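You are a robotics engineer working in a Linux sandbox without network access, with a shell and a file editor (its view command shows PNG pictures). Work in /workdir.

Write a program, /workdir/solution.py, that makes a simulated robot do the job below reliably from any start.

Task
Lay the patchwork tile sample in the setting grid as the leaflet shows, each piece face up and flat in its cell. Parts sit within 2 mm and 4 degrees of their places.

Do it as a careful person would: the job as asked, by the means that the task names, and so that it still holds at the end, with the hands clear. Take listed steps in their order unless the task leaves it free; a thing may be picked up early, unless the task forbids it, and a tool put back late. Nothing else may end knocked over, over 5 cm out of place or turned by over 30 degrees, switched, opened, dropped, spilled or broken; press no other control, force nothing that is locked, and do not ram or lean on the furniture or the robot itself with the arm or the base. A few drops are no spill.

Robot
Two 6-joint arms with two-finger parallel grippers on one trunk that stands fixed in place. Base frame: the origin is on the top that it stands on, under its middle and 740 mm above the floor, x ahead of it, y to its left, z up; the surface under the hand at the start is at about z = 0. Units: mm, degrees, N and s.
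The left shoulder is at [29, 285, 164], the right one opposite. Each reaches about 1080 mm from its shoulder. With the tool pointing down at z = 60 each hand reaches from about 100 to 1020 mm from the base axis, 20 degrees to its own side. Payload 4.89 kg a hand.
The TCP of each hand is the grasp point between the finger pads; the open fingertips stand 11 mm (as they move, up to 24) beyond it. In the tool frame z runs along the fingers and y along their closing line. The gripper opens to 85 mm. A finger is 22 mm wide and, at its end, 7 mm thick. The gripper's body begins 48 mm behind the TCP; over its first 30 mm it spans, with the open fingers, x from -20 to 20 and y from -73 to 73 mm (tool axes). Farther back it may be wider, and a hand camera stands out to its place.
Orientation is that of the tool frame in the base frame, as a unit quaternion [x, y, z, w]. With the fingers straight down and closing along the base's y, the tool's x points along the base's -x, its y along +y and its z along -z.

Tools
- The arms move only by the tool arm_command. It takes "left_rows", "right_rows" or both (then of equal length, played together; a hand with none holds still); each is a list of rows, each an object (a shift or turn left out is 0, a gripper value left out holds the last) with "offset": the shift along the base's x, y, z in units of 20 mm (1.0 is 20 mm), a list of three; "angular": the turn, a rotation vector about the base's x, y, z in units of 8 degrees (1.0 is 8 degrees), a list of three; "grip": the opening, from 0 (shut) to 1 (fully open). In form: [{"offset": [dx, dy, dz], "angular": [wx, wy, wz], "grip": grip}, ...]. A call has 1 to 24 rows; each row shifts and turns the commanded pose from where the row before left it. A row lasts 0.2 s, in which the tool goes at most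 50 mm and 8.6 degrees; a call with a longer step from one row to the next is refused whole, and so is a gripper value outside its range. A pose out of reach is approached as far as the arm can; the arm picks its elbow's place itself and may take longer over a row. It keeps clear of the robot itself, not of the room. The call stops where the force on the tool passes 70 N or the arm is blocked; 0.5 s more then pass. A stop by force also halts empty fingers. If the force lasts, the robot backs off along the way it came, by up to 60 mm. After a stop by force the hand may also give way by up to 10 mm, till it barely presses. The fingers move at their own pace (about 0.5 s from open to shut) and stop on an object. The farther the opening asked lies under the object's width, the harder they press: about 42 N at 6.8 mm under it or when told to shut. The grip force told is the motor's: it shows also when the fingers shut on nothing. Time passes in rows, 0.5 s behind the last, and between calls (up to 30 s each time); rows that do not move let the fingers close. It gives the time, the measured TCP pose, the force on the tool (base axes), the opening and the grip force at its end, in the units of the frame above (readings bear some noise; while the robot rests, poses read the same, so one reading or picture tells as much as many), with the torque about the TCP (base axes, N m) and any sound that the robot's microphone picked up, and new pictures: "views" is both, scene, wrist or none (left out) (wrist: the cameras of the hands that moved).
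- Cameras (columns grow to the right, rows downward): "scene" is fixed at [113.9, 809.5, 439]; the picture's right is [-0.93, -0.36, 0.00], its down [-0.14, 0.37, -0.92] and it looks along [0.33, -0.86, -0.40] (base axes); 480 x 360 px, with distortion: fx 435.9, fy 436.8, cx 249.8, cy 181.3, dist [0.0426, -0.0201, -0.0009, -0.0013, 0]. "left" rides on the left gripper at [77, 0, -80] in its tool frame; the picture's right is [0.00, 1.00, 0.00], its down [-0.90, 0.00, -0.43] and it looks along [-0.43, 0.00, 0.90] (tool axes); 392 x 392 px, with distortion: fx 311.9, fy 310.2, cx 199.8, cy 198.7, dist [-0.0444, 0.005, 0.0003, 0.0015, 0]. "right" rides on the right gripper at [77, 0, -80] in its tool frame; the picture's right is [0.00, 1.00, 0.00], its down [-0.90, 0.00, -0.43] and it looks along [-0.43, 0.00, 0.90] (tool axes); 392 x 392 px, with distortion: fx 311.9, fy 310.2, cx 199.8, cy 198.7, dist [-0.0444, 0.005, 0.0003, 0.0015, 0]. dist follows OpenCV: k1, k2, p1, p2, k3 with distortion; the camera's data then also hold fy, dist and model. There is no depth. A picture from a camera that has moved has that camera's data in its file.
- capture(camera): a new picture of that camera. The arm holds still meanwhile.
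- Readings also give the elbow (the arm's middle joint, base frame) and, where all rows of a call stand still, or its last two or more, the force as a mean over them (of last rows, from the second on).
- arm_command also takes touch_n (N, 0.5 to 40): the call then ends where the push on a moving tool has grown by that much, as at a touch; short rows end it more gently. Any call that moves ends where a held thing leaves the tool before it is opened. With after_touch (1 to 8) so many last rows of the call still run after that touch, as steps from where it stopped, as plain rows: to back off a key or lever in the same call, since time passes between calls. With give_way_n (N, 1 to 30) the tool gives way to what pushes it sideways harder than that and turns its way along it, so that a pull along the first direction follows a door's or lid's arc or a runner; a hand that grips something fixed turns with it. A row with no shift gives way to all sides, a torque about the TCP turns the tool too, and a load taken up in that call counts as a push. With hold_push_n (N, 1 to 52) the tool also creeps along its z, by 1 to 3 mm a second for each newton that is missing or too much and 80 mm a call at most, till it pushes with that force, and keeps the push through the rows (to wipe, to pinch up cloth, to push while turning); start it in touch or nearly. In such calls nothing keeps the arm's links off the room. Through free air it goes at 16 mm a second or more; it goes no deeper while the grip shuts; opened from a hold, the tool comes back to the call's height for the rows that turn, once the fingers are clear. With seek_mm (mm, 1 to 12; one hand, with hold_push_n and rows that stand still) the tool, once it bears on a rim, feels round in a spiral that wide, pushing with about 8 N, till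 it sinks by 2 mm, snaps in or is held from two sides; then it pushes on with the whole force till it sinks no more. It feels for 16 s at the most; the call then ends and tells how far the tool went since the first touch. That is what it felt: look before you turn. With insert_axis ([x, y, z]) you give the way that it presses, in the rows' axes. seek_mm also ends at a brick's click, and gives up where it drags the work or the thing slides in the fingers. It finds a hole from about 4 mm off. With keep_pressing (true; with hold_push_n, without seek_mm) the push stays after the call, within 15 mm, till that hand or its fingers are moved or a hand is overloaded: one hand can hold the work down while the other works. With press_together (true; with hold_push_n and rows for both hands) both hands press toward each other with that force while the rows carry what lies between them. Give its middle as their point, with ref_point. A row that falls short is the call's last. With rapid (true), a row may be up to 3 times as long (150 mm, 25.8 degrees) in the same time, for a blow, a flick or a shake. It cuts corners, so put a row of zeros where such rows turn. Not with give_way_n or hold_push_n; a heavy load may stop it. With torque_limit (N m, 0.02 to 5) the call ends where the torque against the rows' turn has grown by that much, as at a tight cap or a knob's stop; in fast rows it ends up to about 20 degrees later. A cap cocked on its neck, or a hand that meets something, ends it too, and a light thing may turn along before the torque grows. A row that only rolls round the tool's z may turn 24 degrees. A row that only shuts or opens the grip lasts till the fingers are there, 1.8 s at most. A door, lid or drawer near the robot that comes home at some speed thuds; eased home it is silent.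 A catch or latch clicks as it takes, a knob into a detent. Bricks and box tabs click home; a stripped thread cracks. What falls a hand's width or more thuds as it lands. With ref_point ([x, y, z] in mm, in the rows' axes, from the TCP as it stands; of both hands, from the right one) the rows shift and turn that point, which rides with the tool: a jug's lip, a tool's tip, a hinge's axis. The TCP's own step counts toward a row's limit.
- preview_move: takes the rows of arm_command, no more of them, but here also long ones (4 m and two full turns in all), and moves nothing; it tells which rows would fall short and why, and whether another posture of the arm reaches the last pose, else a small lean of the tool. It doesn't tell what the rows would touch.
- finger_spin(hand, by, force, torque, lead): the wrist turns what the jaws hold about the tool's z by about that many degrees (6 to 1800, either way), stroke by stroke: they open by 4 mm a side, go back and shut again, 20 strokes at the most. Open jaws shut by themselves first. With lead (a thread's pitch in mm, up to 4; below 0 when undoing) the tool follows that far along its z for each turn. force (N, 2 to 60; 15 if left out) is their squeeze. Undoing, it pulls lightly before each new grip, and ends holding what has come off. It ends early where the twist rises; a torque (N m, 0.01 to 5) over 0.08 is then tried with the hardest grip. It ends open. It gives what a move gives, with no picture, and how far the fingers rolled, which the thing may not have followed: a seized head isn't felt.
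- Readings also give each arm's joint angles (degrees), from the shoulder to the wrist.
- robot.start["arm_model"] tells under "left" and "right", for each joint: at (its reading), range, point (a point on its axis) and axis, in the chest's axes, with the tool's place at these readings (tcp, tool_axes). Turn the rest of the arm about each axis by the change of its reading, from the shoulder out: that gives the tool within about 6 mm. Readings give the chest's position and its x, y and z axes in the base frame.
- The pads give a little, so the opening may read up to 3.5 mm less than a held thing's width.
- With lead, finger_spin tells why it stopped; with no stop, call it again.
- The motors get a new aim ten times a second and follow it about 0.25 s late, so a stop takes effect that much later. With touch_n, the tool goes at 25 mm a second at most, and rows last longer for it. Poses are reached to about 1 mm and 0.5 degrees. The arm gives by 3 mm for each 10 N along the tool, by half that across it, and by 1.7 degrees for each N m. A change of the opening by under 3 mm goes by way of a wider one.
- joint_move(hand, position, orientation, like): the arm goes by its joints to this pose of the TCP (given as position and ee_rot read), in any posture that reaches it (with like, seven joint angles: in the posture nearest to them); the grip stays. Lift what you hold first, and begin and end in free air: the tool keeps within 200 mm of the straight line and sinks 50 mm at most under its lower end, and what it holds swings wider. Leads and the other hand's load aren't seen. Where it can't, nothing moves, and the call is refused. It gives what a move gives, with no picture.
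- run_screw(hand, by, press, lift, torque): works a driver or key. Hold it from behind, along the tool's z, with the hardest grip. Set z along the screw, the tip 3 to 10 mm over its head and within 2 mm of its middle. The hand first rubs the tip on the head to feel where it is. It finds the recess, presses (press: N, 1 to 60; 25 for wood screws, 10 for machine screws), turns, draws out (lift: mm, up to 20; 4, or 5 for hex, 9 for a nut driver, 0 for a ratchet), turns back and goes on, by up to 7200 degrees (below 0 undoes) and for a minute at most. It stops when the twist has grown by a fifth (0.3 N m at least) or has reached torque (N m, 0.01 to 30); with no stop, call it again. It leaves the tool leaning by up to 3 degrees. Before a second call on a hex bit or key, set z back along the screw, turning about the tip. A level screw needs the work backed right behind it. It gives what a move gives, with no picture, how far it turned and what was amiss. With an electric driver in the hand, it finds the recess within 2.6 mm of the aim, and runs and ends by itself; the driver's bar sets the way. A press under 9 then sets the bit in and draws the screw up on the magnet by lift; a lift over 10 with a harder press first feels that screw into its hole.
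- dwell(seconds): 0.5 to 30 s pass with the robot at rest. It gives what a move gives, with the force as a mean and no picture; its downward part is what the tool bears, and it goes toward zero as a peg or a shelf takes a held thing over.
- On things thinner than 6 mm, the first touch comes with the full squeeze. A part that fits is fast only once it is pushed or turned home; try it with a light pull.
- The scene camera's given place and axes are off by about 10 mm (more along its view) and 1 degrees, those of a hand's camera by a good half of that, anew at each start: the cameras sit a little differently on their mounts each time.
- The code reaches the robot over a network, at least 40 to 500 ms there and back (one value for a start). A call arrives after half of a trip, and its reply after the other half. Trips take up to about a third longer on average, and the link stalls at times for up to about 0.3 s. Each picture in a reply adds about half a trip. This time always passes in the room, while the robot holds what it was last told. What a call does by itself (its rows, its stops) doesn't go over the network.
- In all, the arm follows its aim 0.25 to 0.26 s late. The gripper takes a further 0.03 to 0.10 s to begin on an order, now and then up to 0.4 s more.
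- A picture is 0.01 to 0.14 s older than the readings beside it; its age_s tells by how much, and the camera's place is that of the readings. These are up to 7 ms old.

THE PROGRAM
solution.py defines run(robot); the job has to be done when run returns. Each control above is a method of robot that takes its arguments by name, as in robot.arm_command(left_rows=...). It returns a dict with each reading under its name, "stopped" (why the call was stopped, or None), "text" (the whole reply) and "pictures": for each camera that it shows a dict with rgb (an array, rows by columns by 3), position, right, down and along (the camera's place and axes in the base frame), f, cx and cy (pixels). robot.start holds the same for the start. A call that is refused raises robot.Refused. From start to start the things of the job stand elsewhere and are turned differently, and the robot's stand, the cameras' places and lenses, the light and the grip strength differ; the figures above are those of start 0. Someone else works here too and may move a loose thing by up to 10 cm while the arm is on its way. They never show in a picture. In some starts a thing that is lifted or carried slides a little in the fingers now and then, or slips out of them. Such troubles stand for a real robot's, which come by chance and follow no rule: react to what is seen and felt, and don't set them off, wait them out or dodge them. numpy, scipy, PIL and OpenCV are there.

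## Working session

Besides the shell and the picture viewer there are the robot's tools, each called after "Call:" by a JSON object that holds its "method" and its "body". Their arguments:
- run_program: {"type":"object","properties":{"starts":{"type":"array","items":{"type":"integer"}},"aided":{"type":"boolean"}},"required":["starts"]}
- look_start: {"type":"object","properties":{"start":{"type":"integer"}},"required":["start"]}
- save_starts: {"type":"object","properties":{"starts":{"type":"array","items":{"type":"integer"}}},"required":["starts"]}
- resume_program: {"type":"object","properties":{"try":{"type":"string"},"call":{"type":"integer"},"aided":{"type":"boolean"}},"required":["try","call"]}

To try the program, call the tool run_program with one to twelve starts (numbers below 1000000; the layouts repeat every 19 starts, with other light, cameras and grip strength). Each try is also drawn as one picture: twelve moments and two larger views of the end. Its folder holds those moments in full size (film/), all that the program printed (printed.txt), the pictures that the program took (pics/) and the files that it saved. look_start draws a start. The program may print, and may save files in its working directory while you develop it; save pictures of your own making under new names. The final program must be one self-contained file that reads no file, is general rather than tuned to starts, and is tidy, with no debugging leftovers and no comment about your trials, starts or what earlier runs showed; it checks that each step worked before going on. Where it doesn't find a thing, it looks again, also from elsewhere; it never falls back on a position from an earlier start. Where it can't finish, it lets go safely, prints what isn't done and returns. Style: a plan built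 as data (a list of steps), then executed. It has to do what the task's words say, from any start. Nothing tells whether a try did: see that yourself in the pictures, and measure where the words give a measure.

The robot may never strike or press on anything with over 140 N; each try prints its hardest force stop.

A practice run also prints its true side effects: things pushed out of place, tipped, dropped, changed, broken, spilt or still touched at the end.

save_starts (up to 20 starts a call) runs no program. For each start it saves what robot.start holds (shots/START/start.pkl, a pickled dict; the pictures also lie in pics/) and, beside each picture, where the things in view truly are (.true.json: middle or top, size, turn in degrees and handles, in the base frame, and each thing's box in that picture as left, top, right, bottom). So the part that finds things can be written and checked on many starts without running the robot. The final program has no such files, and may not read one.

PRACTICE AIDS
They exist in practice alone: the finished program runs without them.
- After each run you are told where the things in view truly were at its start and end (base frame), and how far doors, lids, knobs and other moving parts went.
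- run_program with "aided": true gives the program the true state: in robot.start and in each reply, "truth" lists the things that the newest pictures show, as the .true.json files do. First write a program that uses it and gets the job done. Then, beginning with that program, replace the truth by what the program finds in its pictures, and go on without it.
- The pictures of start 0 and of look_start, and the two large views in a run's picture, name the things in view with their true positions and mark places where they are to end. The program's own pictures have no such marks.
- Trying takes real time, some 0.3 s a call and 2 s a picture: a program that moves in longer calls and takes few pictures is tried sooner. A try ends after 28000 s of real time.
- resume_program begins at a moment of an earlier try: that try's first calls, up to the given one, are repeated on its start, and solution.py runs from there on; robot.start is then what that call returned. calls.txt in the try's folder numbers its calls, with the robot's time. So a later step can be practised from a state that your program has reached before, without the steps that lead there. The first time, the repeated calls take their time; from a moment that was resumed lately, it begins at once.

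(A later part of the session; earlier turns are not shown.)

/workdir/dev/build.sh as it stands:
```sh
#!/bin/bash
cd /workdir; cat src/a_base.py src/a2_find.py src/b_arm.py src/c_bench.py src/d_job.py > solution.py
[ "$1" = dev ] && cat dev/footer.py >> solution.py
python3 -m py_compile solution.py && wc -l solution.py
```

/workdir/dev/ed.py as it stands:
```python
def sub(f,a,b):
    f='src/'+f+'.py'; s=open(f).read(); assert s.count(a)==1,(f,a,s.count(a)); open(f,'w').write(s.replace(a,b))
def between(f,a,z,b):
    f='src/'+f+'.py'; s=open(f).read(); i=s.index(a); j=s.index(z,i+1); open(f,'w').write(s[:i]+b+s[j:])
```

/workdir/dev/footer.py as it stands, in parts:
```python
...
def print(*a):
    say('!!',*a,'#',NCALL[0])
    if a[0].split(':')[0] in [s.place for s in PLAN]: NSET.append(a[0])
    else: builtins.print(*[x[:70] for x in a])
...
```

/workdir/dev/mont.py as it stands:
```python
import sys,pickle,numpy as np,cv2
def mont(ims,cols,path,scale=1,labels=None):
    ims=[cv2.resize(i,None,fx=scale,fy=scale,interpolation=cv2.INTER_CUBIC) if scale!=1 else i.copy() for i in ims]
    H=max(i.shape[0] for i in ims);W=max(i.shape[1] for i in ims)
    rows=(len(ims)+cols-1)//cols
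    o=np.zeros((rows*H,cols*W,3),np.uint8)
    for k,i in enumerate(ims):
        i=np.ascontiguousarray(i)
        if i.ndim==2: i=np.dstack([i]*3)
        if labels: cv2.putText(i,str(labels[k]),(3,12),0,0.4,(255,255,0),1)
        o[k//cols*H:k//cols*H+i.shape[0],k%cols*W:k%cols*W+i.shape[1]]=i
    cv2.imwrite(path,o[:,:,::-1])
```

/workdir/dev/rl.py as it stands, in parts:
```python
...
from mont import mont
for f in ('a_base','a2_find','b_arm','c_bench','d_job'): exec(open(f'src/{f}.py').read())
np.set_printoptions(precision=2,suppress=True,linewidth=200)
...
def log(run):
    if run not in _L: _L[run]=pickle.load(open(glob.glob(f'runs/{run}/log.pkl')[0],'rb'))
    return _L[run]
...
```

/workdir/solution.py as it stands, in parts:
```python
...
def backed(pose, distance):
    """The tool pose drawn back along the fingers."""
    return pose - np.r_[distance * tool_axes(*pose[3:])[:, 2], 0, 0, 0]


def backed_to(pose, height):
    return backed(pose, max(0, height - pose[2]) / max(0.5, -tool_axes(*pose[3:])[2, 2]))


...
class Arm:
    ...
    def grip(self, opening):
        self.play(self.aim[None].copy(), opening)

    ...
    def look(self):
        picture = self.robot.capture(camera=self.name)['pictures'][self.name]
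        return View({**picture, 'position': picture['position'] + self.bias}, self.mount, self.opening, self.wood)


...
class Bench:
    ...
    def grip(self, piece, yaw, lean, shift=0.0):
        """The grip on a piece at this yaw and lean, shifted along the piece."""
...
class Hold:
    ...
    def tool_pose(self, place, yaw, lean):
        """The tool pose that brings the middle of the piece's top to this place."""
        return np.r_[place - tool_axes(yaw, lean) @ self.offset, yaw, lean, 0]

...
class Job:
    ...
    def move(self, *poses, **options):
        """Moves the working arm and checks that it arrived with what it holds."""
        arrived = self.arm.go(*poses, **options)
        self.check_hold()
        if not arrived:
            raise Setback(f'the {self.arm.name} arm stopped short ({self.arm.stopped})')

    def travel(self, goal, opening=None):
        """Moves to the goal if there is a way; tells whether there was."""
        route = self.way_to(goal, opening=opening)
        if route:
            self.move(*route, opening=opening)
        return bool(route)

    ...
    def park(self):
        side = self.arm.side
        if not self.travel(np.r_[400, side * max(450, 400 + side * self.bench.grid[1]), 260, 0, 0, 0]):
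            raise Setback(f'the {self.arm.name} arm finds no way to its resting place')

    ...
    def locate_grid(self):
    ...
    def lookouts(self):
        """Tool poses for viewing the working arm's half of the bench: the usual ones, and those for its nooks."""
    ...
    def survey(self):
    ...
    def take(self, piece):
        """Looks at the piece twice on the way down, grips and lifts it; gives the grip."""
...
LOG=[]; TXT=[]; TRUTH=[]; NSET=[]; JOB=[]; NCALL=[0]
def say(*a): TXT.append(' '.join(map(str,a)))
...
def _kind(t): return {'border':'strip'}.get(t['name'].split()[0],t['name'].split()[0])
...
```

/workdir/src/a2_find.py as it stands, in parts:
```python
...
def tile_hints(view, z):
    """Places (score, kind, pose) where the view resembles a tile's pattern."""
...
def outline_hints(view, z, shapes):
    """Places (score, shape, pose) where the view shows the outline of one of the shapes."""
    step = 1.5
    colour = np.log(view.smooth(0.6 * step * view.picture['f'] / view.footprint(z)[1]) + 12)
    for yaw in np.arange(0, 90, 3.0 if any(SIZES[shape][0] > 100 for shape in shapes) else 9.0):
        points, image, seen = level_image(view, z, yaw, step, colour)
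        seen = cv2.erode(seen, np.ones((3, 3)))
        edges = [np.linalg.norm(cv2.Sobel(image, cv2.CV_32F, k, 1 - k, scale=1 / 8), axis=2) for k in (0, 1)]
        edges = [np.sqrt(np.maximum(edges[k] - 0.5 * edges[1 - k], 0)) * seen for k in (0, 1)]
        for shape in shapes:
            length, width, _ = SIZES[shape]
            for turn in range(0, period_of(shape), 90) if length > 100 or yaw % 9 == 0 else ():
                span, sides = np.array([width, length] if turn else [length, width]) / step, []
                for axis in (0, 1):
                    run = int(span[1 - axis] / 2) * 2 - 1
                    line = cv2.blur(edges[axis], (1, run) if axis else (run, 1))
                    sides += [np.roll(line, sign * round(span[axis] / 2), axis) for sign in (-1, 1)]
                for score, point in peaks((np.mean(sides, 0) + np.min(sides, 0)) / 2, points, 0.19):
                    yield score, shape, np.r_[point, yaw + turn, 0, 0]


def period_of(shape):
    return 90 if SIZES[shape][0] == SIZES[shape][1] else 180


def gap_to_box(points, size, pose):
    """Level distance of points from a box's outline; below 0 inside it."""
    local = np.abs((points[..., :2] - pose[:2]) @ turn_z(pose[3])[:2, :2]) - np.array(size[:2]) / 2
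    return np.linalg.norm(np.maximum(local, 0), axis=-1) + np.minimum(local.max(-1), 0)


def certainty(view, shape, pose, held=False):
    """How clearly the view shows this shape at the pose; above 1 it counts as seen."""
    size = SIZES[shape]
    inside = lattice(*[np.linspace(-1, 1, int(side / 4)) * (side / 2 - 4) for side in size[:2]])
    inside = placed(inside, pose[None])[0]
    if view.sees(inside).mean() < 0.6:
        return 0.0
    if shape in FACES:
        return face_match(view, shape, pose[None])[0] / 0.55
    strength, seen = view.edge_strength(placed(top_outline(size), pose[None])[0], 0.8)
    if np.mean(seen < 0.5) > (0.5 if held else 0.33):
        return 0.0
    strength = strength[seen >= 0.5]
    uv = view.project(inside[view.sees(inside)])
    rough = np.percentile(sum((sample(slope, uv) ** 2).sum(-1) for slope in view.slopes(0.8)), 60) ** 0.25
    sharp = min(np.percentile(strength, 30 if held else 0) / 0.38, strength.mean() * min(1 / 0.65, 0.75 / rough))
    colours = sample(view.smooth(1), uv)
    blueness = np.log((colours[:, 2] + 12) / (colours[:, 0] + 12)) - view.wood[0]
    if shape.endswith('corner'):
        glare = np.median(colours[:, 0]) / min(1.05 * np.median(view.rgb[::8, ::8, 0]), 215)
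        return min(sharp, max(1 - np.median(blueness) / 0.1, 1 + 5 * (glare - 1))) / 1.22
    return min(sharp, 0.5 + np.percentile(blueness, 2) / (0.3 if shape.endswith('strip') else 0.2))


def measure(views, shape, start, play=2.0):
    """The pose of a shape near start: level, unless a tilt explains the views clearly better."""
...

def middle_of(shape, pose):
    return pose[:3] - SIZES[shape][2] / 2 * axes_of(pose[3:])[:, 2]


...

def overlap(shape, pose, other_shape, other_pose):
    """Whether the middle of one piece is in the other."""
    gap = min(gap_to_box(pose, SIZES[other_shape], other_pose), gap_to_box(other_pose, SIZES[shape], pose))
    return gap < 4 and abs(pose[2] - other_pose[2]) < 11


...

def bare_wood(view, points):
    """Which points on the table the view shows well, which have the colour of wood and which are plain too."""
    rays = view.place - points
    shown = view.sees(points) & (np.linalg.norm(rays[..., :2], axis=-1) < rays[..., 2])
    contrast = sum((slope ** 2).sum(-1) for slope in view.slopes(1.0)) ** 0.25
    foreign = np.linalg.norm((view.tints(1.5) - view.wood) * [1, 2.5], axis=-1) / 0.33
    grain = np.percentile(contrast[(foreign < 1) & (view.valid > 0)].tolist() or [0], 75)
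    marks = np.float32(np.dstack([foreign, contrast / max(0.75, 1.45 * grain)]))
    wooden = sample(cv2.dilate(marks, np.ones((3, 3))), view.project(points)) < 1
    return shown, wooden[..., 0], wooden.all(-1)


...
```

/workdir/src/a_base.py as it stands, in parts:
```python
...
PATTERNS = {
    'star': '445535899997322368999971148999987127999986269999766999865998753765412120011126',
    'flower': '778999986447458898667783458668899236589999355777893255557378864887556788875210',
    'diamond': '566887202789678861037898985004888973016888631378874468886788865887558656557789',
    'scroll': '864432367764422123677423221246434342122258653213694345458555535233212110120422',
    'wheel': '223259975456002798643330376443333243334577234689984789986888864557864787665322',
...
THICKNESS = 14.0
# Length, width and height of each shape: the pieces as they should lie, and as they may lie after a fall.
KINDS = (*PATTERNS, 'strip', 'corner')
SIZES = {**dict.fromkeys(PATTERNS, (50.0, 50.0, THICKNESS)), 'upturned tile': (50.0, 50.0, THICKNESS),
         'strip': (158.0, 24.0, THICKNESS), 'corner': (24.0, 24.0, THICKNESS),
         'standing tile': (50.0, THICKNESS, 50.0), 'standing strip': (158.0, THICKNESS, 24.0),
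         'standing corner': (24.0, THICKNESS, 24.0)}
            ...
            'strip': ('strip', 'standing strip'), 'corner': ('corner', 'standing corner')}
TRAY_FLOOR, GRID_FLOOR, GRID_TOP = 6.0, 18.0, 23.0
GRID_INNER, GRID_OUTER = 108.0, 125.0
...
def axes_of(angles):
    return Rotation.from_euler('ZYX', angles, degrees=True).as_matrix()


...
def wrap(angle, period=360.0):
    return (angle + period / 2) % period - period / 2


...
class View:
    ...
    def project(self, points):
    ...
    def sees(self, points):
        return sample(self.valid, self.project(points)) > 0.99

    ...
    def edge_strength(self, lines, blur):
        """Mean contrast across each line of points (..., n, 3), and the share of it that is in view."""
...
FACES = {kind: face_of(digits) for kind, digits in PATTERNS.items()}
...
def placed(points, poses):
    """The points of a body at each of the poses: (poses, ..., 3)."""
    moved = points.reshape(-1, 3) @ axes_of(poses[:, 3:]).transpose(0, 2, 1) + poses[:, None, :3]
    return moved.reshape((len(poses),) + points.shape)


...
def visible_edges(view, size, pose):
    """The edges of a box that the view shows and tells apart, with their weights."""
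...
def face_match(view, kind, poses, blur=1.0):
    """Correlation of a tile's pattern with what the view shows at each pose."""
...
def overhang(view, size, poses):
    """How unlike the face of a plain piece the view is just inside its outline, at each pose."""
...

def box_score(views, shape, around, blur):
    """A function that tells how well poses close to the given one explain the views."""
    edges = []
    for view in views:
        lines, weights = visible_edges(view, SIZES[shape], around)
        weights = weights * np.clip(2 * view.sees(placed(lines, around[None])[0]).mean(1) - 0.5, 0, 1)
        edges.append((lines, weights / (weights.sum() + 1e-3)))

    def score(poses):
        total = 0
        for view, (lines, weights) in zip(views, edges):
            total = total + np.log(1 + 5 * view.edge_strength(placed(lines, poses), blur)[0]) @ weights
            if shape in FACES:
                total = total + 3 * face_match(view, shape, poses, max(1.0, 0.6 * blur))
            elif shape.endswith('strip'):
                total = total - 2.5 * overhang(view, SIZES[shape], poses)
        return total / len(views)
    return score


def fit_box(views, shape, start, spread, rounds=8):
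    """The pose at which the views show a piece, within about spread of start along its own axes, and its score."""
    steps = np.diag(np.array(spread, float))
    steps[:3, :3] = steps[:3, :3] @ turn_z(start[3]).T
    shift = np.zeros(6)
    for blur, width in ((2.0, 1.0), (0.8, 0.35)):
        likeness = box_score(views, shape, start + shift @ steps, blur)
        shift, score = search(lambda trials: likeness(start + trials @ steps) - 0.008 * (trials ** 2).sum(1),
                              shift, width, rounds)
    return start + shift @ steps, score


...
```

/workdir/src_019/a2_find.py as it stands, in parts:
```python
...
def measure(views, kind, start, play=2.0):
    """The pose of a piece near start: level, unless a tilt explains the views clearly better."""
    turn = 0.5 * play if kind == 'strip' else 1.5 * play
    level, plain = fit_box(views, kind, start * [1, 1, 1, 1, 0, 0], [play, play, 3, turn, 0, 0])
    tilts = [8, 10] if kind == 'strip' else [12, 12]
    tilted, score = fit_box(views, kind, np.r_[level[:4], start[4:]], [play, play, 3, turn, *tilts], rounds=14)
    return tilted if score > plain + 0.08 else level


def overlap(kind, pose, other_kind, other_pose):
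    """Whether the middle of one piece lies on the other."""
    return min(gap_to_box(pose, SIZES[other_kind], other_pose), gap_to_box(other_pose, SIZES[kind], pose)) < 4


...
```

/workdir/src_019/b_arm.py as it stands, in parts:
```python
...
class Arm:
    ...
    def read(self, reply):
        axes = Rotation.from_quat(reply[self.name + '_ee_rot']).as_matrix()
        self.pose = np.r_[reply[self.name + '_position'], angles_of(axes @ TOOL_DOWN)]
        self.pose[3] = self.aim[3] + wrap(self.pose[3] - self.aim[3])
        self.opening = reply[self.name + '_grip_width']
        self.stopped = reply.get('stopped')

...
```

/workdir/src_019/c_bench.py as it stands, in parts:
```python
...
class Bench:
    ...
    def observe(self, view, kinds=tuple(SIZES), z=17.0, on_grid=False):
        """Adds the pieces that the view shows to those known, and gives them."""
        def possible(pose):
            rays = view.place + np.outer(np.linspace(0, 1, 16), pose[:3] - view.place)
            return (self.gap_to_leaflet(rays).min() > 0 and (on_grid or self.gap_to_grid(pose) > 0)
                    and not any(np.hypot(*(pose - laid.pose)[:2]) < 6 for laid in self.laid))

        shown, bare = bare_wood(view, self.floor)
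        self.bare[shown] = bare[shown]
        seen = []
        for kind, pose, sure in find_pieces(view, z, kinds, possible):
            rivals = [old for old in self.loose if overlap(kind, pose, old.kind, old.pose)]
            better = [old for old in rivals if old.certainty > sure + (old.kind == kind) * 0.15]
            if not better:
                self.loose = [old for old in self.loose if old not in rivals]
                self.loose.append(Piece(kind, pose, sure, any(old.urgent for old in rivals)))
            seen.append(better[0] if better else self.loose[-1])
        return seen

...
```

```bash
cd /workdir
python3 - <<'E'
import sys,re;sys.path.insert(0,'dev')
from ed import *
between('a_base',"# Length, width and height of each shape","TRAY_FLOOR, GRID_FLOOR","""SIZES = {**dict.fromkeys(PATTERNS, (50.0, 50.0, THICKNESS)),
         'strip': (158.0, 24.0, THICKNESS), 'corner': (24.0, 24.0, THICKNESS)}
""")
for f in ('a_base','a2_find'):
    s=open(f'src/{f}.py').read()
    s=s.replace("shape.endswith('strip')","shape == 'strip'").replace("shape.endswith('corner')","shape == 'corner'")
    s=re.sub(r'(?<![.\w])shape(?!\w)','kind',s); s=re.sub(r'(?<![.\w])shapes(?!\w)','kinds',s); s=s.replace('other_shape','other_kind')
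    open(f'src/{f}.py','w').write(s)
between('a_base',"def box_score","def fit_box",'''def shows_face(view, pose):
    sight = view.place - pose[:3]
    return sight @ axes_of(pose[3:])[:, 2] > 0.25 * np.linalg.norm(sight)


def box_score(views, kind, around, blur):
    """A function that tells how well poses close to the given one explain the views."""
    edges = []
    for view in views:
        lines, weights = visible_edges(view, SIZES[kind], around)
        weights = weights * np.clip(2 * view.sees(placed(lines, around[None])[0]).mean(1) - 0.5, 0, 1)
        edges.append((lines, weights / (weights.sum() + 1e-3), shows_face(view, around)))

    def score(poses):
        total = 0
        for view, (lines, weights, face) in zip(views, edges):
            total = total + np.log(1 + 5 * view.edge_strength(placed(lines, poses), blur)[0]) @ weights
            if face and kind in FACES:
                total = total + 3 * face_match(view, kind, poses, max(1.0, 0.6 * blur))
            elif face and kind == 'strip':
                total = total - 2.5 * overhang(view, SIZES[kind], poses)
        return total / len(views)
    return score


''')
between('a2_find',"def middle_of","def bare_wood",'''def resting_box(kind, pose):
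    """Size and pose of a piece's box, taking the side that is uppermost as its top."""
    length, width, height = SIZES[kind]
    angles = np.r_[pose[3:5], wrap(pose[5], 90)]
    size = (length, height, width) if round((pose[5] - angles[2]) / 90) % 2 else SIZES[kind]
    return size, np.r_[middle_of(SIZES[kind], pose) + size[2] / 2 * axes_of(angles)[:, 2], angles]


def middle_of(size, pose):
    return pose[:3] - size[2] / 2 * axes_of(pose[3:])[:, 2]


def overlap(kind, pose, other_kind, other_pose):
    """Whether the middle of one piece is in the other."""
    gap = min(gap_to_box(pose, SIZES[other_kind], other_pose), gap_to_box(other_pose, SIZES[kind], pose))
    return gap < 4 and abs(pose[2] - other_pose[2]) < 11


def find_pieces(view, z, kinds, possible):
    """The pieces (kind, pose, certainty) in view that lie face up near the level z, at places that are possible."""
    hints = [hint for hint in tile_hints(view, z) if hint[1] in kinds] if set(kinds) & set(FACES) else []
    if set(kinds) - set(FACES):
        hints += outline_hints(view, z, [kind for kind in kinds if kind not in FACES])
    found, tried = [], []
    for _, kind, pose in sorted(hints, key=lambda hint: -hint[0])[:1500]:
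        if (any(kind == k and np.hypot(*(pose - p)[:2]) < 9 for k, p in tried) or not possible(pose)
                or any(overlap(kind, pose, k, p) for k, p, _ in found) or certainty(view, kind, pose) < 0.45):
            continue
        tried.append((kind, pose))
        pose = fit_box([view], kind, pose, [1.5, 1.5, 3, 1 if kind == 'strip' else 3, 0, 0], rounds=5)[0]
        if 0.7 < certainty(view, kind, pose) < 1.1:
            pose = measure([view], kind, pose)
        if certainty(view, kind, pose) > 1 and possible(pose):
            found.append((kind, pose, certainty(view, kind, pose)))
        if len(tried) > 60:
            break
    return found


''')
sub('a2_find',"""def period_of(kind):
    return 90 if SIZES[kind][0] == SIZES[kind][1] else 180
""","""def period_of(kind):
    return 180 if kind == 'strip' else 90
""")
sub('a2_find',"3.0 if any(SIZES[kind][0] > 100 for kind in kinds) else 9.0","3.0 if 'strip' in kinds else 9.0")
sub('a2_find',"if length > 100 or yaw % 9 == 0 else ()","if kind == 'strip' or yaw % 9 == 0 else ()")
sub('a2_find',"the outline of one of the kinds","the outline of a piece of these kinds")
sub('a2_find',"shows this kind at the pose","shows such a piece at the pose")
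sub('a2_find',"The pose of a kind near start","The pose of a piece near start")
sub('c_bench',"shown, bare = bare_wood(view, self.floor)","shown, _, bare = bare_wood(view, self.floor)")
E
diff <(sed -n '/^def find_pieces/,/^def bare_wood/p' src_019/a2_find.py) <(sed -n '/^def find_pieces/,/^def bare_wood/p' src/a2_find.py); grep -n "size\b\|SIZES" src/c_bench.py src/d_job.py | cut -c1-170; timeout 500 python3 dev/t_fit.py
```

```text
2,7c2,5
<     """The pieces (kind, pose, certainty) in view with their tops near z, at places that are possible."""
<     hints = []
<     if any(kind in FACES for kind in kinds):
<         hints += tile_hints(view, z)
<     if 'strip' in kinds or 'corner' in kinds:
<         hints += outline_hints(view, z)
---
>     """The pieces (kind, pose, certainty) in view that lie face up near the level z, at places that are possible."""
>     hints = [hint for hint in tile_hints(view, z) if hint[1] in kinds] if set(kinds) & set(FACES) else []
>     if set(kinds) - set(FACES):
>         hints += outline_hints(view, z, [kind for kind in kinds if kind not in FACES])
10,11c8,9
<         if (kind not in kinds or any(kind == k and np.hypot(*(pose - p)[:2]) < 9 for k, p in tried)
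<                 or not possible(pose) or any(overlap(kind, pose, k, p) for k, p, _ in found)):
---
>         if (any(kind == k and np.hypot(*(pose - p)[:2]) < 9 for k, p in tried) or not possible(pose)
>                 or any(overlap(kind, pose, k, p) for k, p, _ in found) or certainty(view, kind, pose) < 0.45):
13,19c11,18
<         if certainty(view, kind, pose) > 0.45:
<             tried.append((kind, pose))
<             pose = fit_box([view], kind, pose, [1.5, 1.5, 3, 1 if kind == 'strip' else 3, 0, 0], rounds=5)[0]
<             if 0.8 < certainty(view, kind, pose) < 1.1:
<                 pose = measure([view], kind, pose)
<             if certainty(view, kind, pose) > 1:
<                 found.append((kind, pose, certainty(view, kind, pose)))
---
>         tried.append((kind, pose))
>         pose = fit_box([view], kind, pose, [1.5, 1.5, 3, 1 if kind == 'strip' else 3, 0, 0], rounds=5)[0]
>         if 0.7 < certainty(view, kind, pose) < 1.1:
>             pose = measure([view], kind, pose)
>         if certainty(view, kind, pose) > 1 and possible(pose):
>             found.append((kind, pose, certainty(view, kind, pose)))
>         if len(tried) > 60:
>             break
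src/c_bench.py:13:    def size(self):
src/c_bench.py:14:        return SIZES[self.kind]
src/c_bench.py:79:    def observe(self, view, kinds=tuple(SIZES), z=17.0, on_grid=False):
src/c_bench.py:100:        width, skew = piece.size[1], np.radians(abs(wrap(yaw - piece.pose[3], piece.period)))
src/c_bench.py:105:        span = width * np.cos(skew) + min(piece.size[0], 50) * np.sin(skew)
src/c_bench.py:111:            room = min([gap_to_box(tips, p.size, p.pose).min() for p in others]
src/c_bench.py:140:                free &= gap_to_box(self.floor, other.size, other.pose) > 8
src/c_bench.py:146:        spine = np.linspace(-0.5, 0.5, 9) * (piece.size[0] - piece.size[1])
src/c_bench.py:150:            spare = sample(room, points[..., [1, 0]] / self.CELL).min(1) - 0.71 * piece.size[1]
src/d_job.py:71:        if self.hold and self.arm.opening < self.hold.piece.size[1] - 3:
src/d_job.py:229:        arm.grip(piece.size[1] - SQUEEZE)
src/d_job.py:230:        if arm.opening < piece.size[1] - 3:
src/d_job.py:232:        grip.square &= arm.opening < piece.size[1] + 2
src/d_job.py:247:        height = TRAY_FLOOR + 6 + np.abs(attitude[2]) @ [piece.size[0] / 2, piece.size[1] / 2, THICKNESS]
src/d_job.py:313:            opening = SIZES[step.kind][1] + 25
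017_start1 71 strip seat [-2.91  0.17  2.12 -0.18]
017_start1 78 strip tilt 12 [290.49 -94.06  36.13  55.52  -6.62   7.95] [-0.52 -1.03  2.14 -1.48]
017_start1 79 strip tilt 12 [289.95 -95.02  34.7   55.68  -9.64   7.47] [-1.68 -1.12  0.7  -1.32]
017_start1 80 strip tilt 12 [290.99 -93.63  34.5   55.68  -7.4    8.53] [-0.02 -1.17  0.51 -1.32]
017_start1 81 strip tilt 12 [289.96 -94.82  32.69  55.73 -11.05   8.44] [-1.27 -1.01 -1.54 -1.27]
017_start1 82 strip tilt 12 [292.68 -95.57  37.25  54.52  -4.99   7.42] [-0.67 -0.09  3.24 -1.48]
017_start1 83 strip tilt 12 [291.97 -96.81  32.82  54.6  -10.71   7.4 ] [-2.07 -0.24 -1.18 -1.4 ]
017_start1 84 strip tilt 12 [292.95 -95.63  33.82  54.62  -7.97   8.48] [-0.5  -0.33 -0.27 -1.38]
017_start1 85 strip tilt 12 [292.57 -96.19  32.58  54.83 -10.47   8.48] [-0.96 -0.36 -1.61 -1.17]
017_start1 86 strip tilt 11 [294.96 -97.97  35.58  52.9   -5.86   8.64] [-0.81 -0.55  1.58 -1.1 ]
017_start1 87 strip tilt 11 [294.29 -99.11  30.61  53.36 -11.94   6.81] [-2.11 -0.71 -3.39 -0.64]
017_start4 90 strip seat [-2.62  0.42  2.54 -0.05]
017_start4 97 strip seat [-4.22  0.03  6.54 -0.23]
017_start6 75 strip seat [-2.88 -0.07  1.8   0.05]
017_start6 92 strip seat [-2.57  0.87  1.89  0.21]
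017_start9 100 strip seat [-2.52  0.55  1.27  0.15]
017_start9 152 corner confirm [ 3.13  0.24 -2.25  0.16]
017_start9 155 corner confirm [ 3.11  0.32 -2.19  0.54]
('corner', 'confirm') 48 mean [ 0.47  0.12 -0.75  0.36  1.55] sd [1.03 0.3  1.46 0.55 0.2 ] min cert 1.07
('corner', 'put_in') 12 mean [ 0.61  0.13 -0.95  0.18  1.79] sd [0.53 0.4  0.78 0.23 0.21] min cert 1.4
('corner', 'seat') 12 mean [-0.43  0.21  1.16  0.11  1.85] sd [0.91 0.33 1.   0.46 0.2 ] min cert 1.59
('strip', 'confirm') 102 mean [-0.37 -0.11 -0.24  0.08  1.59] sd [0.51 0.37 0.66 0.26 0.14] min cert 1.39
('strip', 'put_in') 26 mean [-0.72  0.15 -0.18  0.07  1.48] sd [1.02 0.29 0.89 0.25 0.09] min cert 1.26
('strip', 'seat') 26 mean [-2.03  0.29  2.63  0.01  1.32] sd [1.01 0.45 1.86 0.17 0.2 ] min cert 0.97
('tile', 'confirm') 45 mean [-0.31 -0.05  0.49  0.1   1.72] sd [0.45 0.28 0.75 0.27 0.06] min cert 1.53
('tile', 'put_in') 19 mean [0.17 0.1  0.19 0.06 1.61] sd [0.45 0.4  0.32 0.27 0.07] min cert 1.38
('tile', 'seat') 19 mean [-0.21 -0.05  0.4   0.06  1.69] sd [0.34 0.34 0.42 0.2  0.07] min cert 1.5
```

```bash
cd /workdir && python3 - <<'E'
import sys;sys.path.insert(0,'dev')
from rl import *
L=log('019_start0')
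for t in L[12]['truth'][:20]: print(t)
print([t['name'] for t in L[60]['truth']], [t['name'] for t in L[22]['truth']])
E
```

```text
{'name': 'star tile', 'centre': [350.0, 285.0, 13.0], 'size': [50.0, 50.0, 14.0], 'yaw': -92.0, 'tilt': 0, 'foot_top_z': [6.0, 20.0]}
{'name': 'flower tile', 'centre': [148.0, 196.0, 7.0], 'size': [50.0, 50.0, 14.0], 'yaw': -132.0, 'tilt': 0, 'foot_top_z': [0.0, 14.0]}
{'name': 'diamond tile', 'centre': [431.0, 247.0, 13.0], 'size': [50.0, 50.0, 14.0], 'yaw': 49.0, 'tilt': 0, 'foot_top_z': [6.0, 20.0]}
{'name': 'diamond tile', 'centre': [350.0, 203.0, 13.0], 'size': [50.0, 50.0, 14.0], 'yaw': -92.0, 'tilt': 0, 'foot_top_z': [6.0, 20.0]}
{'name': 'scroll tile', 'centre': [265.0, 307.0, 13.0], 'size': [50.0, 50.0, 14.0], 'yaw': -151.0, 'tilt': 0, 'foot_top_z': [6.0, 20.0]}
{'name': 'wheel tile', 'centre': [268.0, 203.0, 13.0], 'size': [50.0, 50.0, 14.0], 'yaw': -88.0, 'tilt': 0, 'foot_top_z': [6.0, 20.0]}
{'name': 'flower tile', 'centre': [172.0, 84.0, 7.0], 'size': [50.0, 50.0, 14.0], 'yaw': -153.0, 'tilt': 0, 'foot_top_z': [0.0, 14.0]}
{'name': 'wheel tile', 'centre': [621.0, 331.0, 7.0], 'size': [50.0, 50.0, 14.0], 'yaw': -84.0, 'tilt': 0, 'foot_top_z': [0.0, 14.0]}
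{'name': 'star tile', 'centre': [350.0, 367.0, 13.0], 'size': [50.0, 50.0, 14.0], 'yaw': -88.0, 'tilt': 0, 'foot_top_z': [6.0, 20.0]}
{'name': 'border strip', 'centre': [382.0, -199.0, 13.0], 'size': [24.0, 158.0, 14.0], 'yaw': -90.0, 'tilt': 0, 'foot_top_z': [6.0, 20.0]}
{'name': 'corner piece', 'centre': [212.0, -433.0, 7.0], 'size': [24.0, 24.0, 14.0], 'yaw': -32.0, 'tilt': 0, 'foot_top_z': [0.0, 14.0]}
{'name': 'border strip', 'centre': [382.0, -256.0, 13.0], 'size': [24.0, 158.0, 14.0], 'yaw': -90.0, 'tilt': 0, 'foot_top_z': [6.0, 20.0]}
{'name': 'corner piece', 'centre': [393.0, -431.0, 7.0], 'size': [24.0, 24.0, 14.0], 'yaw': 175.0, 'tilt': 0, 'foot_top_z': [0.0, 14.0]}
{'name': 'border strip', 'centre': [382.0, -313.0, 13.0], 'size': [24.0, 158.0, 14.0], 'yaw': -90.0, 'tilt': 0, 'foot_top_z': [6.0, 20.0]}
{'name': 'corner piece', 'centre': [156.0, -109.0, 7.0], 'size': [24.0, 24.0, 14.0], 'yaw': -1.0, 'tilt': 0, 'foot_top_z': [0.0, 14.0]}
{'name': 'border strip', 'centre': [382.0, -370.0, 13.0], 'size': [24.0, 158.0, 14.0], 'yaw': -90.0, 'tilt': 0, 'foot_top_z': [6.0, 20.0]}
['star tile', 'flower tile', 'diamond tile', 'diamond tile', 'scroll tile', 'wheel tile', 'flower tile', 'wheel tile', 'star tile', 'border strip', 'corner piece', 'border strip', 'corner piece', 'border strip', 'corner piece', 'border strip'] ['star tile', 'flower tile', 'diamond tile', 'diamond tile', 'scroll tile', 'wheel tile', 'flower tile', 'wheel tile', 'star tile', 'border strip', 'corner piece', 'border strip', 'corner piece', 'border strip', 'corner piece', 'border strip']
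```

```bash
cd /workdir && cat > dev/gather.py <<'E'


def _run(robot):
    job=Job(robot); job.locate_grid(); job.survey(); b=job.bench
    rng=np.random.default_rng(int(abs(b.grid[1])*7+abs(b.leaflet[0])))
    order=list(b.loose); rng.shuffle(order)
    order=[p for p in order if p.kind=='corner'][:3]+[p for p in order if p.kind=='strip'][:3]+[p for p in order if p.kind in FACES][:6]
    rng.shuffle(order)
    for k,piece in enumerate(order):
        try:
            if piece not in b.loose: continue
            job.take(piece); arm=job.arm; s=arm.side
            before=[t['centre'] for t in TRUTH if _kind(t)==piece.kind and 'centre' in t]
            for _ in range(12):
                mode=rng.choice(3,p=[.45,.35,.2])
                xy=b.grid[:2]+([rng.uniform(-100,100),s*rng.uniform(118,150)] if rng.random()<.6 else [rng.uniform(-170,100),s*rng.uniform(-60,200)])
                if any(np.hypot(*(xy-q))<70 for q in DROPS) and _<9: continue
                yaw=rng.uniform(-12,12) if piece.kind=='strip' and rng.random()<.7 else rng.uniform(-60,60)
                lean,roll,z=[(0,0,68),(rng.uniform(40,60),0,95),(0,rng.choice([-45,45]),85)][mode]
                if piece.kind=='strip' and mode==1: lean,roll=0,rng.choice([-45,45])
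                pose=job.hold.tool_pose(np.r_[xy,z-14],yaw,lean); pose[5]=roll; pose[1]-=0
                if job.travel(pose): break
            job.hold=None; arm.grip(85); job.move(backed(arm.aim,40)); DROPS.append(xy)
            n0=len(LOG)
            for j in (0,2):
                if job.travel(job.lookouts()[0][j],opening=85): arm.look(); LOG[-1]['after']=(k,piece.kind,j)
            now=[t for t in TRUTH if _kind(t)==piece.kind and 'centre' in t and all(np.linalg.norm(np.subtract(t['centre'],c))>4 for c in before)]
            if not now: say('no truth',piece.kind); continue
            t=min(now,key=lambda t:np.linalg.norm(t['centre'][:2]-xy)); say('DROP',k,n0,mode,t)
            c=np.array(t['centre'])+np.r_[rng.normal(size=2)*5,0]; DROPS.append(c[:2])
            head=np.degrees(np.arctan2(*(c[:2]-arm.base)[::-1]))
            for turn in (-100,0,100):
                if job.travel(np.r_[c[:2],c[2]+(110 if piece.kind=='strip' else 80),head+turn,0,0]): arm.look(); LOG[-1]['study']=(k,piece.kind,t,c)
        except Setback as e:
            say('setback',e); job.hold=None; job.fallen=None
            try: job.arm.grip(85); job.move(backed_to(job.arm.aim,120))
            except Setback: pass
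    job.park(); TRUTH[:]=[]
DROPS=[]
E
dev/build.sh dev && cat dev/gather.py >> solution.py && python3 -m py_compile solution.py
```

```text
1327 solution.py
```

Call:
{"method": "run_program", "body": {"starts": [0,3,7,13], "aided": true}}

```text
start 0: the program ran to its end; ended at 670 s after 426 calls; force stops 0; side effects: none; picture: runs/020_start0/film.png
truly, at the start (base frame, mm): star tile middle [350.0, 285.0, 13.0], turned -92.0 degrees; flower tile middle [148.0, 196.0, 7.0], turned -132.0 degrees; diamond tile middle [431.0, 247.0, 13.0], turned 49.0 degrees; diamond tile middle [350.0, 203.0, 13.0], turned -92.0 degrees; scroll tile middle [265.0, 307.0, 13.0], turned -151.0 degrees; wheel tile middle [268.0, 203.0, 13.0], turned -88.0 degrees; flower tile middle [172.0, 84.0, 7.0], turned -153.0 degrees; wheel tile middle [621.0, 331.0, 7.0], turned -84.0 degrees; star tile middle [350.0, 367.0, 13.0], turned -88.0 degrees; border strip middle [382.0, -199.0, 13.0], turned -90.0 degrees; corner piece middle [212.0, -433.0, 7.0], turned -32.0 degrees; border strip middle [382.0, -256.0, 13.0], turned -90.0 degrees; corner piece middle [393.0, -431.0, 7.0], turned 175.0 degrees; border strip middle [382.0, -313.0, 13.0], turned -90.0 degrees; corner piece middle [156.0, -109.0, 7.0], turned -1.0 degrees; border strip middle [382.0, -370.0, 13.0], turned -90.0 degrees
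truly, at the end (base frame, mm): star tile middle [350.0, 285.0, 13.0], turned -92.0 degrees; flower tile middle [184.0, 126.0, 25.0], turned -35.0 degrees; diamond tile middle [431.0, 247.0, 13.0], turned 49.0 degrees; diamond tile middle [391.0, 130.0, 24.0], turned -90.0 degrees; scroll tile middle [287.0, 245.0, 13.0], turned -147.0 degrees; wheel tile middle [290.0, 152.0, 21.0], turned -62.0 degrees; flower tile middle [281.0, 41.0, 30.0], turned -145.0 degrees; wheel tile middle [446.0, 0.0, 30.0], turned -42.0 degrees; star tile middle [350.0, 367.0, 13.0], turned -88.0 degrees; border strip middle [364.0, -122.0, 30.0], turned -87.0 degrees; border strip middle [375.0, 34.0, 38.0], turned -135.0 degrees; border strip middle [186.0, 15.0, 7.0], turned -175.0 degrees; corner piece middle [291.0, -127.0, 44.0], turned -119.0 degrees; border strip middle [382.0, -370.0, 13.0], turned -90.0 degrees; fingertip towel middle [454.0, 529.0, 19.0]; blue pyjama top middle [324.0, -550.0, 29.0]
0 setbacks

start 3: the program ran to its end; ended at 650 s after 422 calls; force stops 0; side effects: none; picture: runs/020_start3/film.png
truly, at the start (base frame, mm): flower tile middle [348.0, 139.0, 13.0], turned -105.0 degrees; diamond tile middle [268.0, 317.0, 13.0], turned -88.0 degrees; diamond tile middle [352.0, 230.0, 13.0], turned -118.0 degrees; scroll tile middle [280.0, 242.0, 13.0], turned 92.0 degrees; wheel tile middle [268.0, 153.0, 13.0], turned -88.0 degrees; flower tile middle [174.0, 87.0, 7.0], turned -49.0 degrees; wheel tile middle [589.0, 237.0, 7.0], turned -122.0 degrees; star tile middle [374.0, 339.0, 15.0], turned -97.0 degrees; border strip middle [378.0, -249.0, 13.0], turned -87.0 degrees; corner piece middle [251.0, -387.0, 13.0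], turned 116.0 degrees; border strip middle [381.0, -306.0, 13.0], turned -87.0 degrees; corner piece middle [266.0, -244.0, 13.0], turned -133.0 degrees; border strip middle [384.0, -363.0, 13.0], turned -87.0 degrees; border strip middle [387.0, -420.0, 13.0], turned -87.0 degrees; corner piece middle [250.0, -444.0, 13.0], turned -30.0 degrees; tile leaflet middle [625.0, -45.0, 133.0], turned -91.0 degrees
truly, at the end (base frame, mm): flower tile middle [348.0, 139.0, 13.0], turned -105.0 degrees; diamond tile middle [342.0, 80.0, 24.0], turned -90.0 degrees; diamond tile middle [350.0, -72.0, 30.0], turned -56.0 degrees; scroll tile middle [280.0, 242.0, 13.0], turned 92.0 degrees; wheel tile middle [447.0, 93.0, 22.0], turned -94.0 degrees; flower tile middle [174.0, 87.0, 7.0], turned -49.0 degrees; star tile middle [255.0, 67.0, 30.0], turned -126.0 degrees; border strip middle [243.0, -200.0, 12.0], turned -94.0 degrees; border strip middle [381.0, -306.0, 13.0], turned -87.0 degrees; border strip middle [349.0, -206.0, 27.0], turned 50.0 degrees; corner piece middle [420.0, -175.0, 31.0], turned -48.0 degrees; border strip middle [430.0, -190.0, 12.0], turned -56.0 degrees; fingertip towel middle [454.0, 479.0, 19.0]; fingertip towel middle [280.0, 510.0, 23.0]; blue pyjama top middle [324.0, -600.0, 29.0]; border board middle [351.0, -336.0, 5.0], turned -87.0 degrees
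0 setbacks

start 7: the program ran to its end; ended at 756 s after 429 calls; force stops 0; side effects: none; picture: runs/020_start7/film.png
truly, at the start (base frame, mm): star tile middle [114.0, 122.0, 7.0], turned -17.0 degrees; flower tile middle [364.0, 65.0, 13.0], turned 99.0 degrees; diamond tile middle [445.0, 43.0, 13.0], turned 105.0 degrees; diamond tile middle [285.0, 38.0, 13.0], turned 177.0 degrees; scroll tile middle [432.0, 217.0, 13.0], turned -90.0 degrees; wheel tile middle [514.0, 189.0, 7.0], turned -86.0 degrees; flower tile middle [283.0, 115.0, 13.0], turned 153.0 degrees; wheel tile middle [432.0, 135.0, 13.0], turned -90.0 degrees; star tile middle [350.0, 217.0, 13.0], turned -88.0 degrees; border strip middle [382.0, -349.0, 13.0], turned -90.0 degrees; corner piece middle [169.0, -170.0, 7.0], turned 85.0 degrees; border strip middle [382.0, -406.0, 13.0], turned -90.0 degrees; corner piece middle [198.0, -390.0, 7.0], turned -89.0 degrees; border strip middle [382.0, -463.0, 13.0], turned -90.0 degrees; border strip middle [382.0, -520.0, 13.0], turned -90.0 degrees; tile leaflet middle [637.0, -115.0, 133.0], turned -86.0 degrees
truly, at the end (base frame, mm): star tile middle [114.0, 122.0, 7.0], turned -17.0 degrees; flower tile middle [364.0, 65.0, 13.0], turned 99.0 degrees; diamond tile middle [446.0, 43.0, 13.0], turned 106.0 degrees; diamond tile middle [273.0, -2.0, 22.0], turned 162.0 degrees; scroll tile middle [275.0, -82.0, 30.0], turned -92.0 degrees; wheel tile middle [425.0, -191.0, 30.0], turned -88.0 degrees; flower tile middle [380.0, 0.0, 22.0], turned -159.0 degrees; wheel tile middle [432.0, 135.0, 13.0], turned -90.0 degrees; star tile middle [130.0, -41.0, 7.0], turned -61.0 degrees; border strip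 middle [382.0, -349.0, 13.0], turned -90.0 degrees; corner piece middle [282.0, -293.0, 24.0], turned 90.0 degrees; border strip middle [299.0, -171.0, 30.0], turned -75.0 degrees; corner piece middle [382.0, -300.0, 12.0], turned -94.0 degrees; border strip middle [273.0, -298.0, 11.0], turned -89.0 degrees; corner piece middle [266.0, -429.0, 13.0], turned -9.0 degrees; border strip middle [192.0, -164.0, 7.0], turned -6.0 degrees
0 setbacks

start 13: the program ran to its end; ended at 627 s after 438 calls; force stops 0; side effects: none; picture: runs/020_start13/film.png
truly, at the start (base frame, mm): star tile middle [79.0, 190.0, 7.0], turned 114.0 degrees; flower tile middle [359.0, 183.0, 13.0], turned 0.0 degrees; diamond tile middle [144.0, 3.0, 7.0], turned -94.0 degrees; diamond tile middle [165.0, -100.0, 7.0], turned 79.0 degrees; scroll tile middle [291.0, 45.0, 13.0], turned 129.0 degrees; wheel tile middle [163.0, 127.0, 7.0], turned -137.0 degrees; flower tile middle [441.0, 56.0, 13.0], turned 10.0 degrees; wheel tile middle [426.0, 232.0, 13.0], turned -10.0 degrees; star tile middle [574.0, 130.0, 7.0], turned 41.0 degrees; border strip middle [392.0, -348.0, 13.0], turned -93.0 degrees; border strip middle [390.0, -405.0, 13.0], turned -93.0 degrees; corner piece middle [184.0, -291.0, 7.0], turned 87.0 degrees; border strip middle [387.0, -462.0, 13.0], turned -93.0 degrees; corner piece middle [231.0, -568.0, 7.0], turned 80.0 degrees; border strip middle [384.0, -519.0, 13.0], turned -93.0 degrees; blue pyjama top middle [324.0, -700.0, 29.0]
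truly, at the end (base frame, mm): star tile middle [79.0, 190.0, 7.0], turned 114.0 degrees; flower tile middle [260.0, -3.0, 22.0], turned 42.0 degrees; diamond tile middle [277.0, -124.0, 30.0], turned 153.0 degrees; diamond tile middle [364.0, -112.0, 30.0], turned 34.0 degrees; scroll tile middle [291.0, 45.0, 13.0], turned 129.0 degrees; wheel tile middle [374.0, 41.0, 20.0], turned -51.0 degrees; flower tile middle [438.0, -200.0, 30.0], turned 37.0 degrees; wheel tile middle [426.0, 232.0, 13.0], turned -11.0 degrees; star tile middle [332.0, -4.0, 22.0], turned 74.0 degrees; border strip middle [392.0, -351.0, 13.0], turned -91.0 degrees; border strip middle [390.0, -405.0, 13.0], turned -93.0 degrees; corner piece middle [149.0, -294.0, 12.0], turned 97.0 degrees; corner piece middle [352.0, -214.0, 25.0], turned -163.0 degrees; border strip middle [317.0, -324.0, 13.0], turned -92.0 degrees; corner piece middle [397.0, -298.0, 11.0], turned 88.0 degrees; fingertip towel middle [454.0, 379.0, 19.0]
0 setbacks
```

```bash
cd /workdir; cat > dev/drops.py <<'E'
import sys;sys.path.insert(0,'dev')
from rl import *
def cases():
    out=[]
    for s in (0,3,7,13):
        run=f'020_start{s}'; D={}
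        for n,l in enumerate(log(run)):
            if 'study' in l: k,kind,t,c=l['study']; D.setdefault(k,dict(run=run,k=k,kind=kind,t=t,c=c,ns=[]))['ns'].append(n)
        out+=D.values()
    return out
if __name__=='__main__':
    C=cases(); ims=[];lab=[]
    for i,c in enumerate(C):
        v=view(c['run'],c['ns'][len(c['ns'])//2]); u=np.int32(v.project(np.array(c['t']['centre']))); r=110 if c['kind']=='strip' else 70
        im=np.pad(v.rgb.astype(np.uint8),((r,r),(r,r),(0,0)))[u[1]:u[1]+2*r,u[0]:u[0]+2*r]
        ims.append(cv2.resize(im,(150,150))); lab.append(f"{i} {c['kind'][:4]} {c['t']['tilt']} n{len(c['ns'])}")
    mont(ims,9,'tmp/a.png',labels=lab)
E
python3 dev/drops.py; grep -h 'setback\|no truth' runs/020_*/trace.txt | cut -c1-120
```

```text
setback the scroll piece is not where it was
setback the fingers do not get down beside the strip piece
no truth star
setback the corner piece is not where it was
setback the diamond piece slipped from the fingers
no truth corner
```

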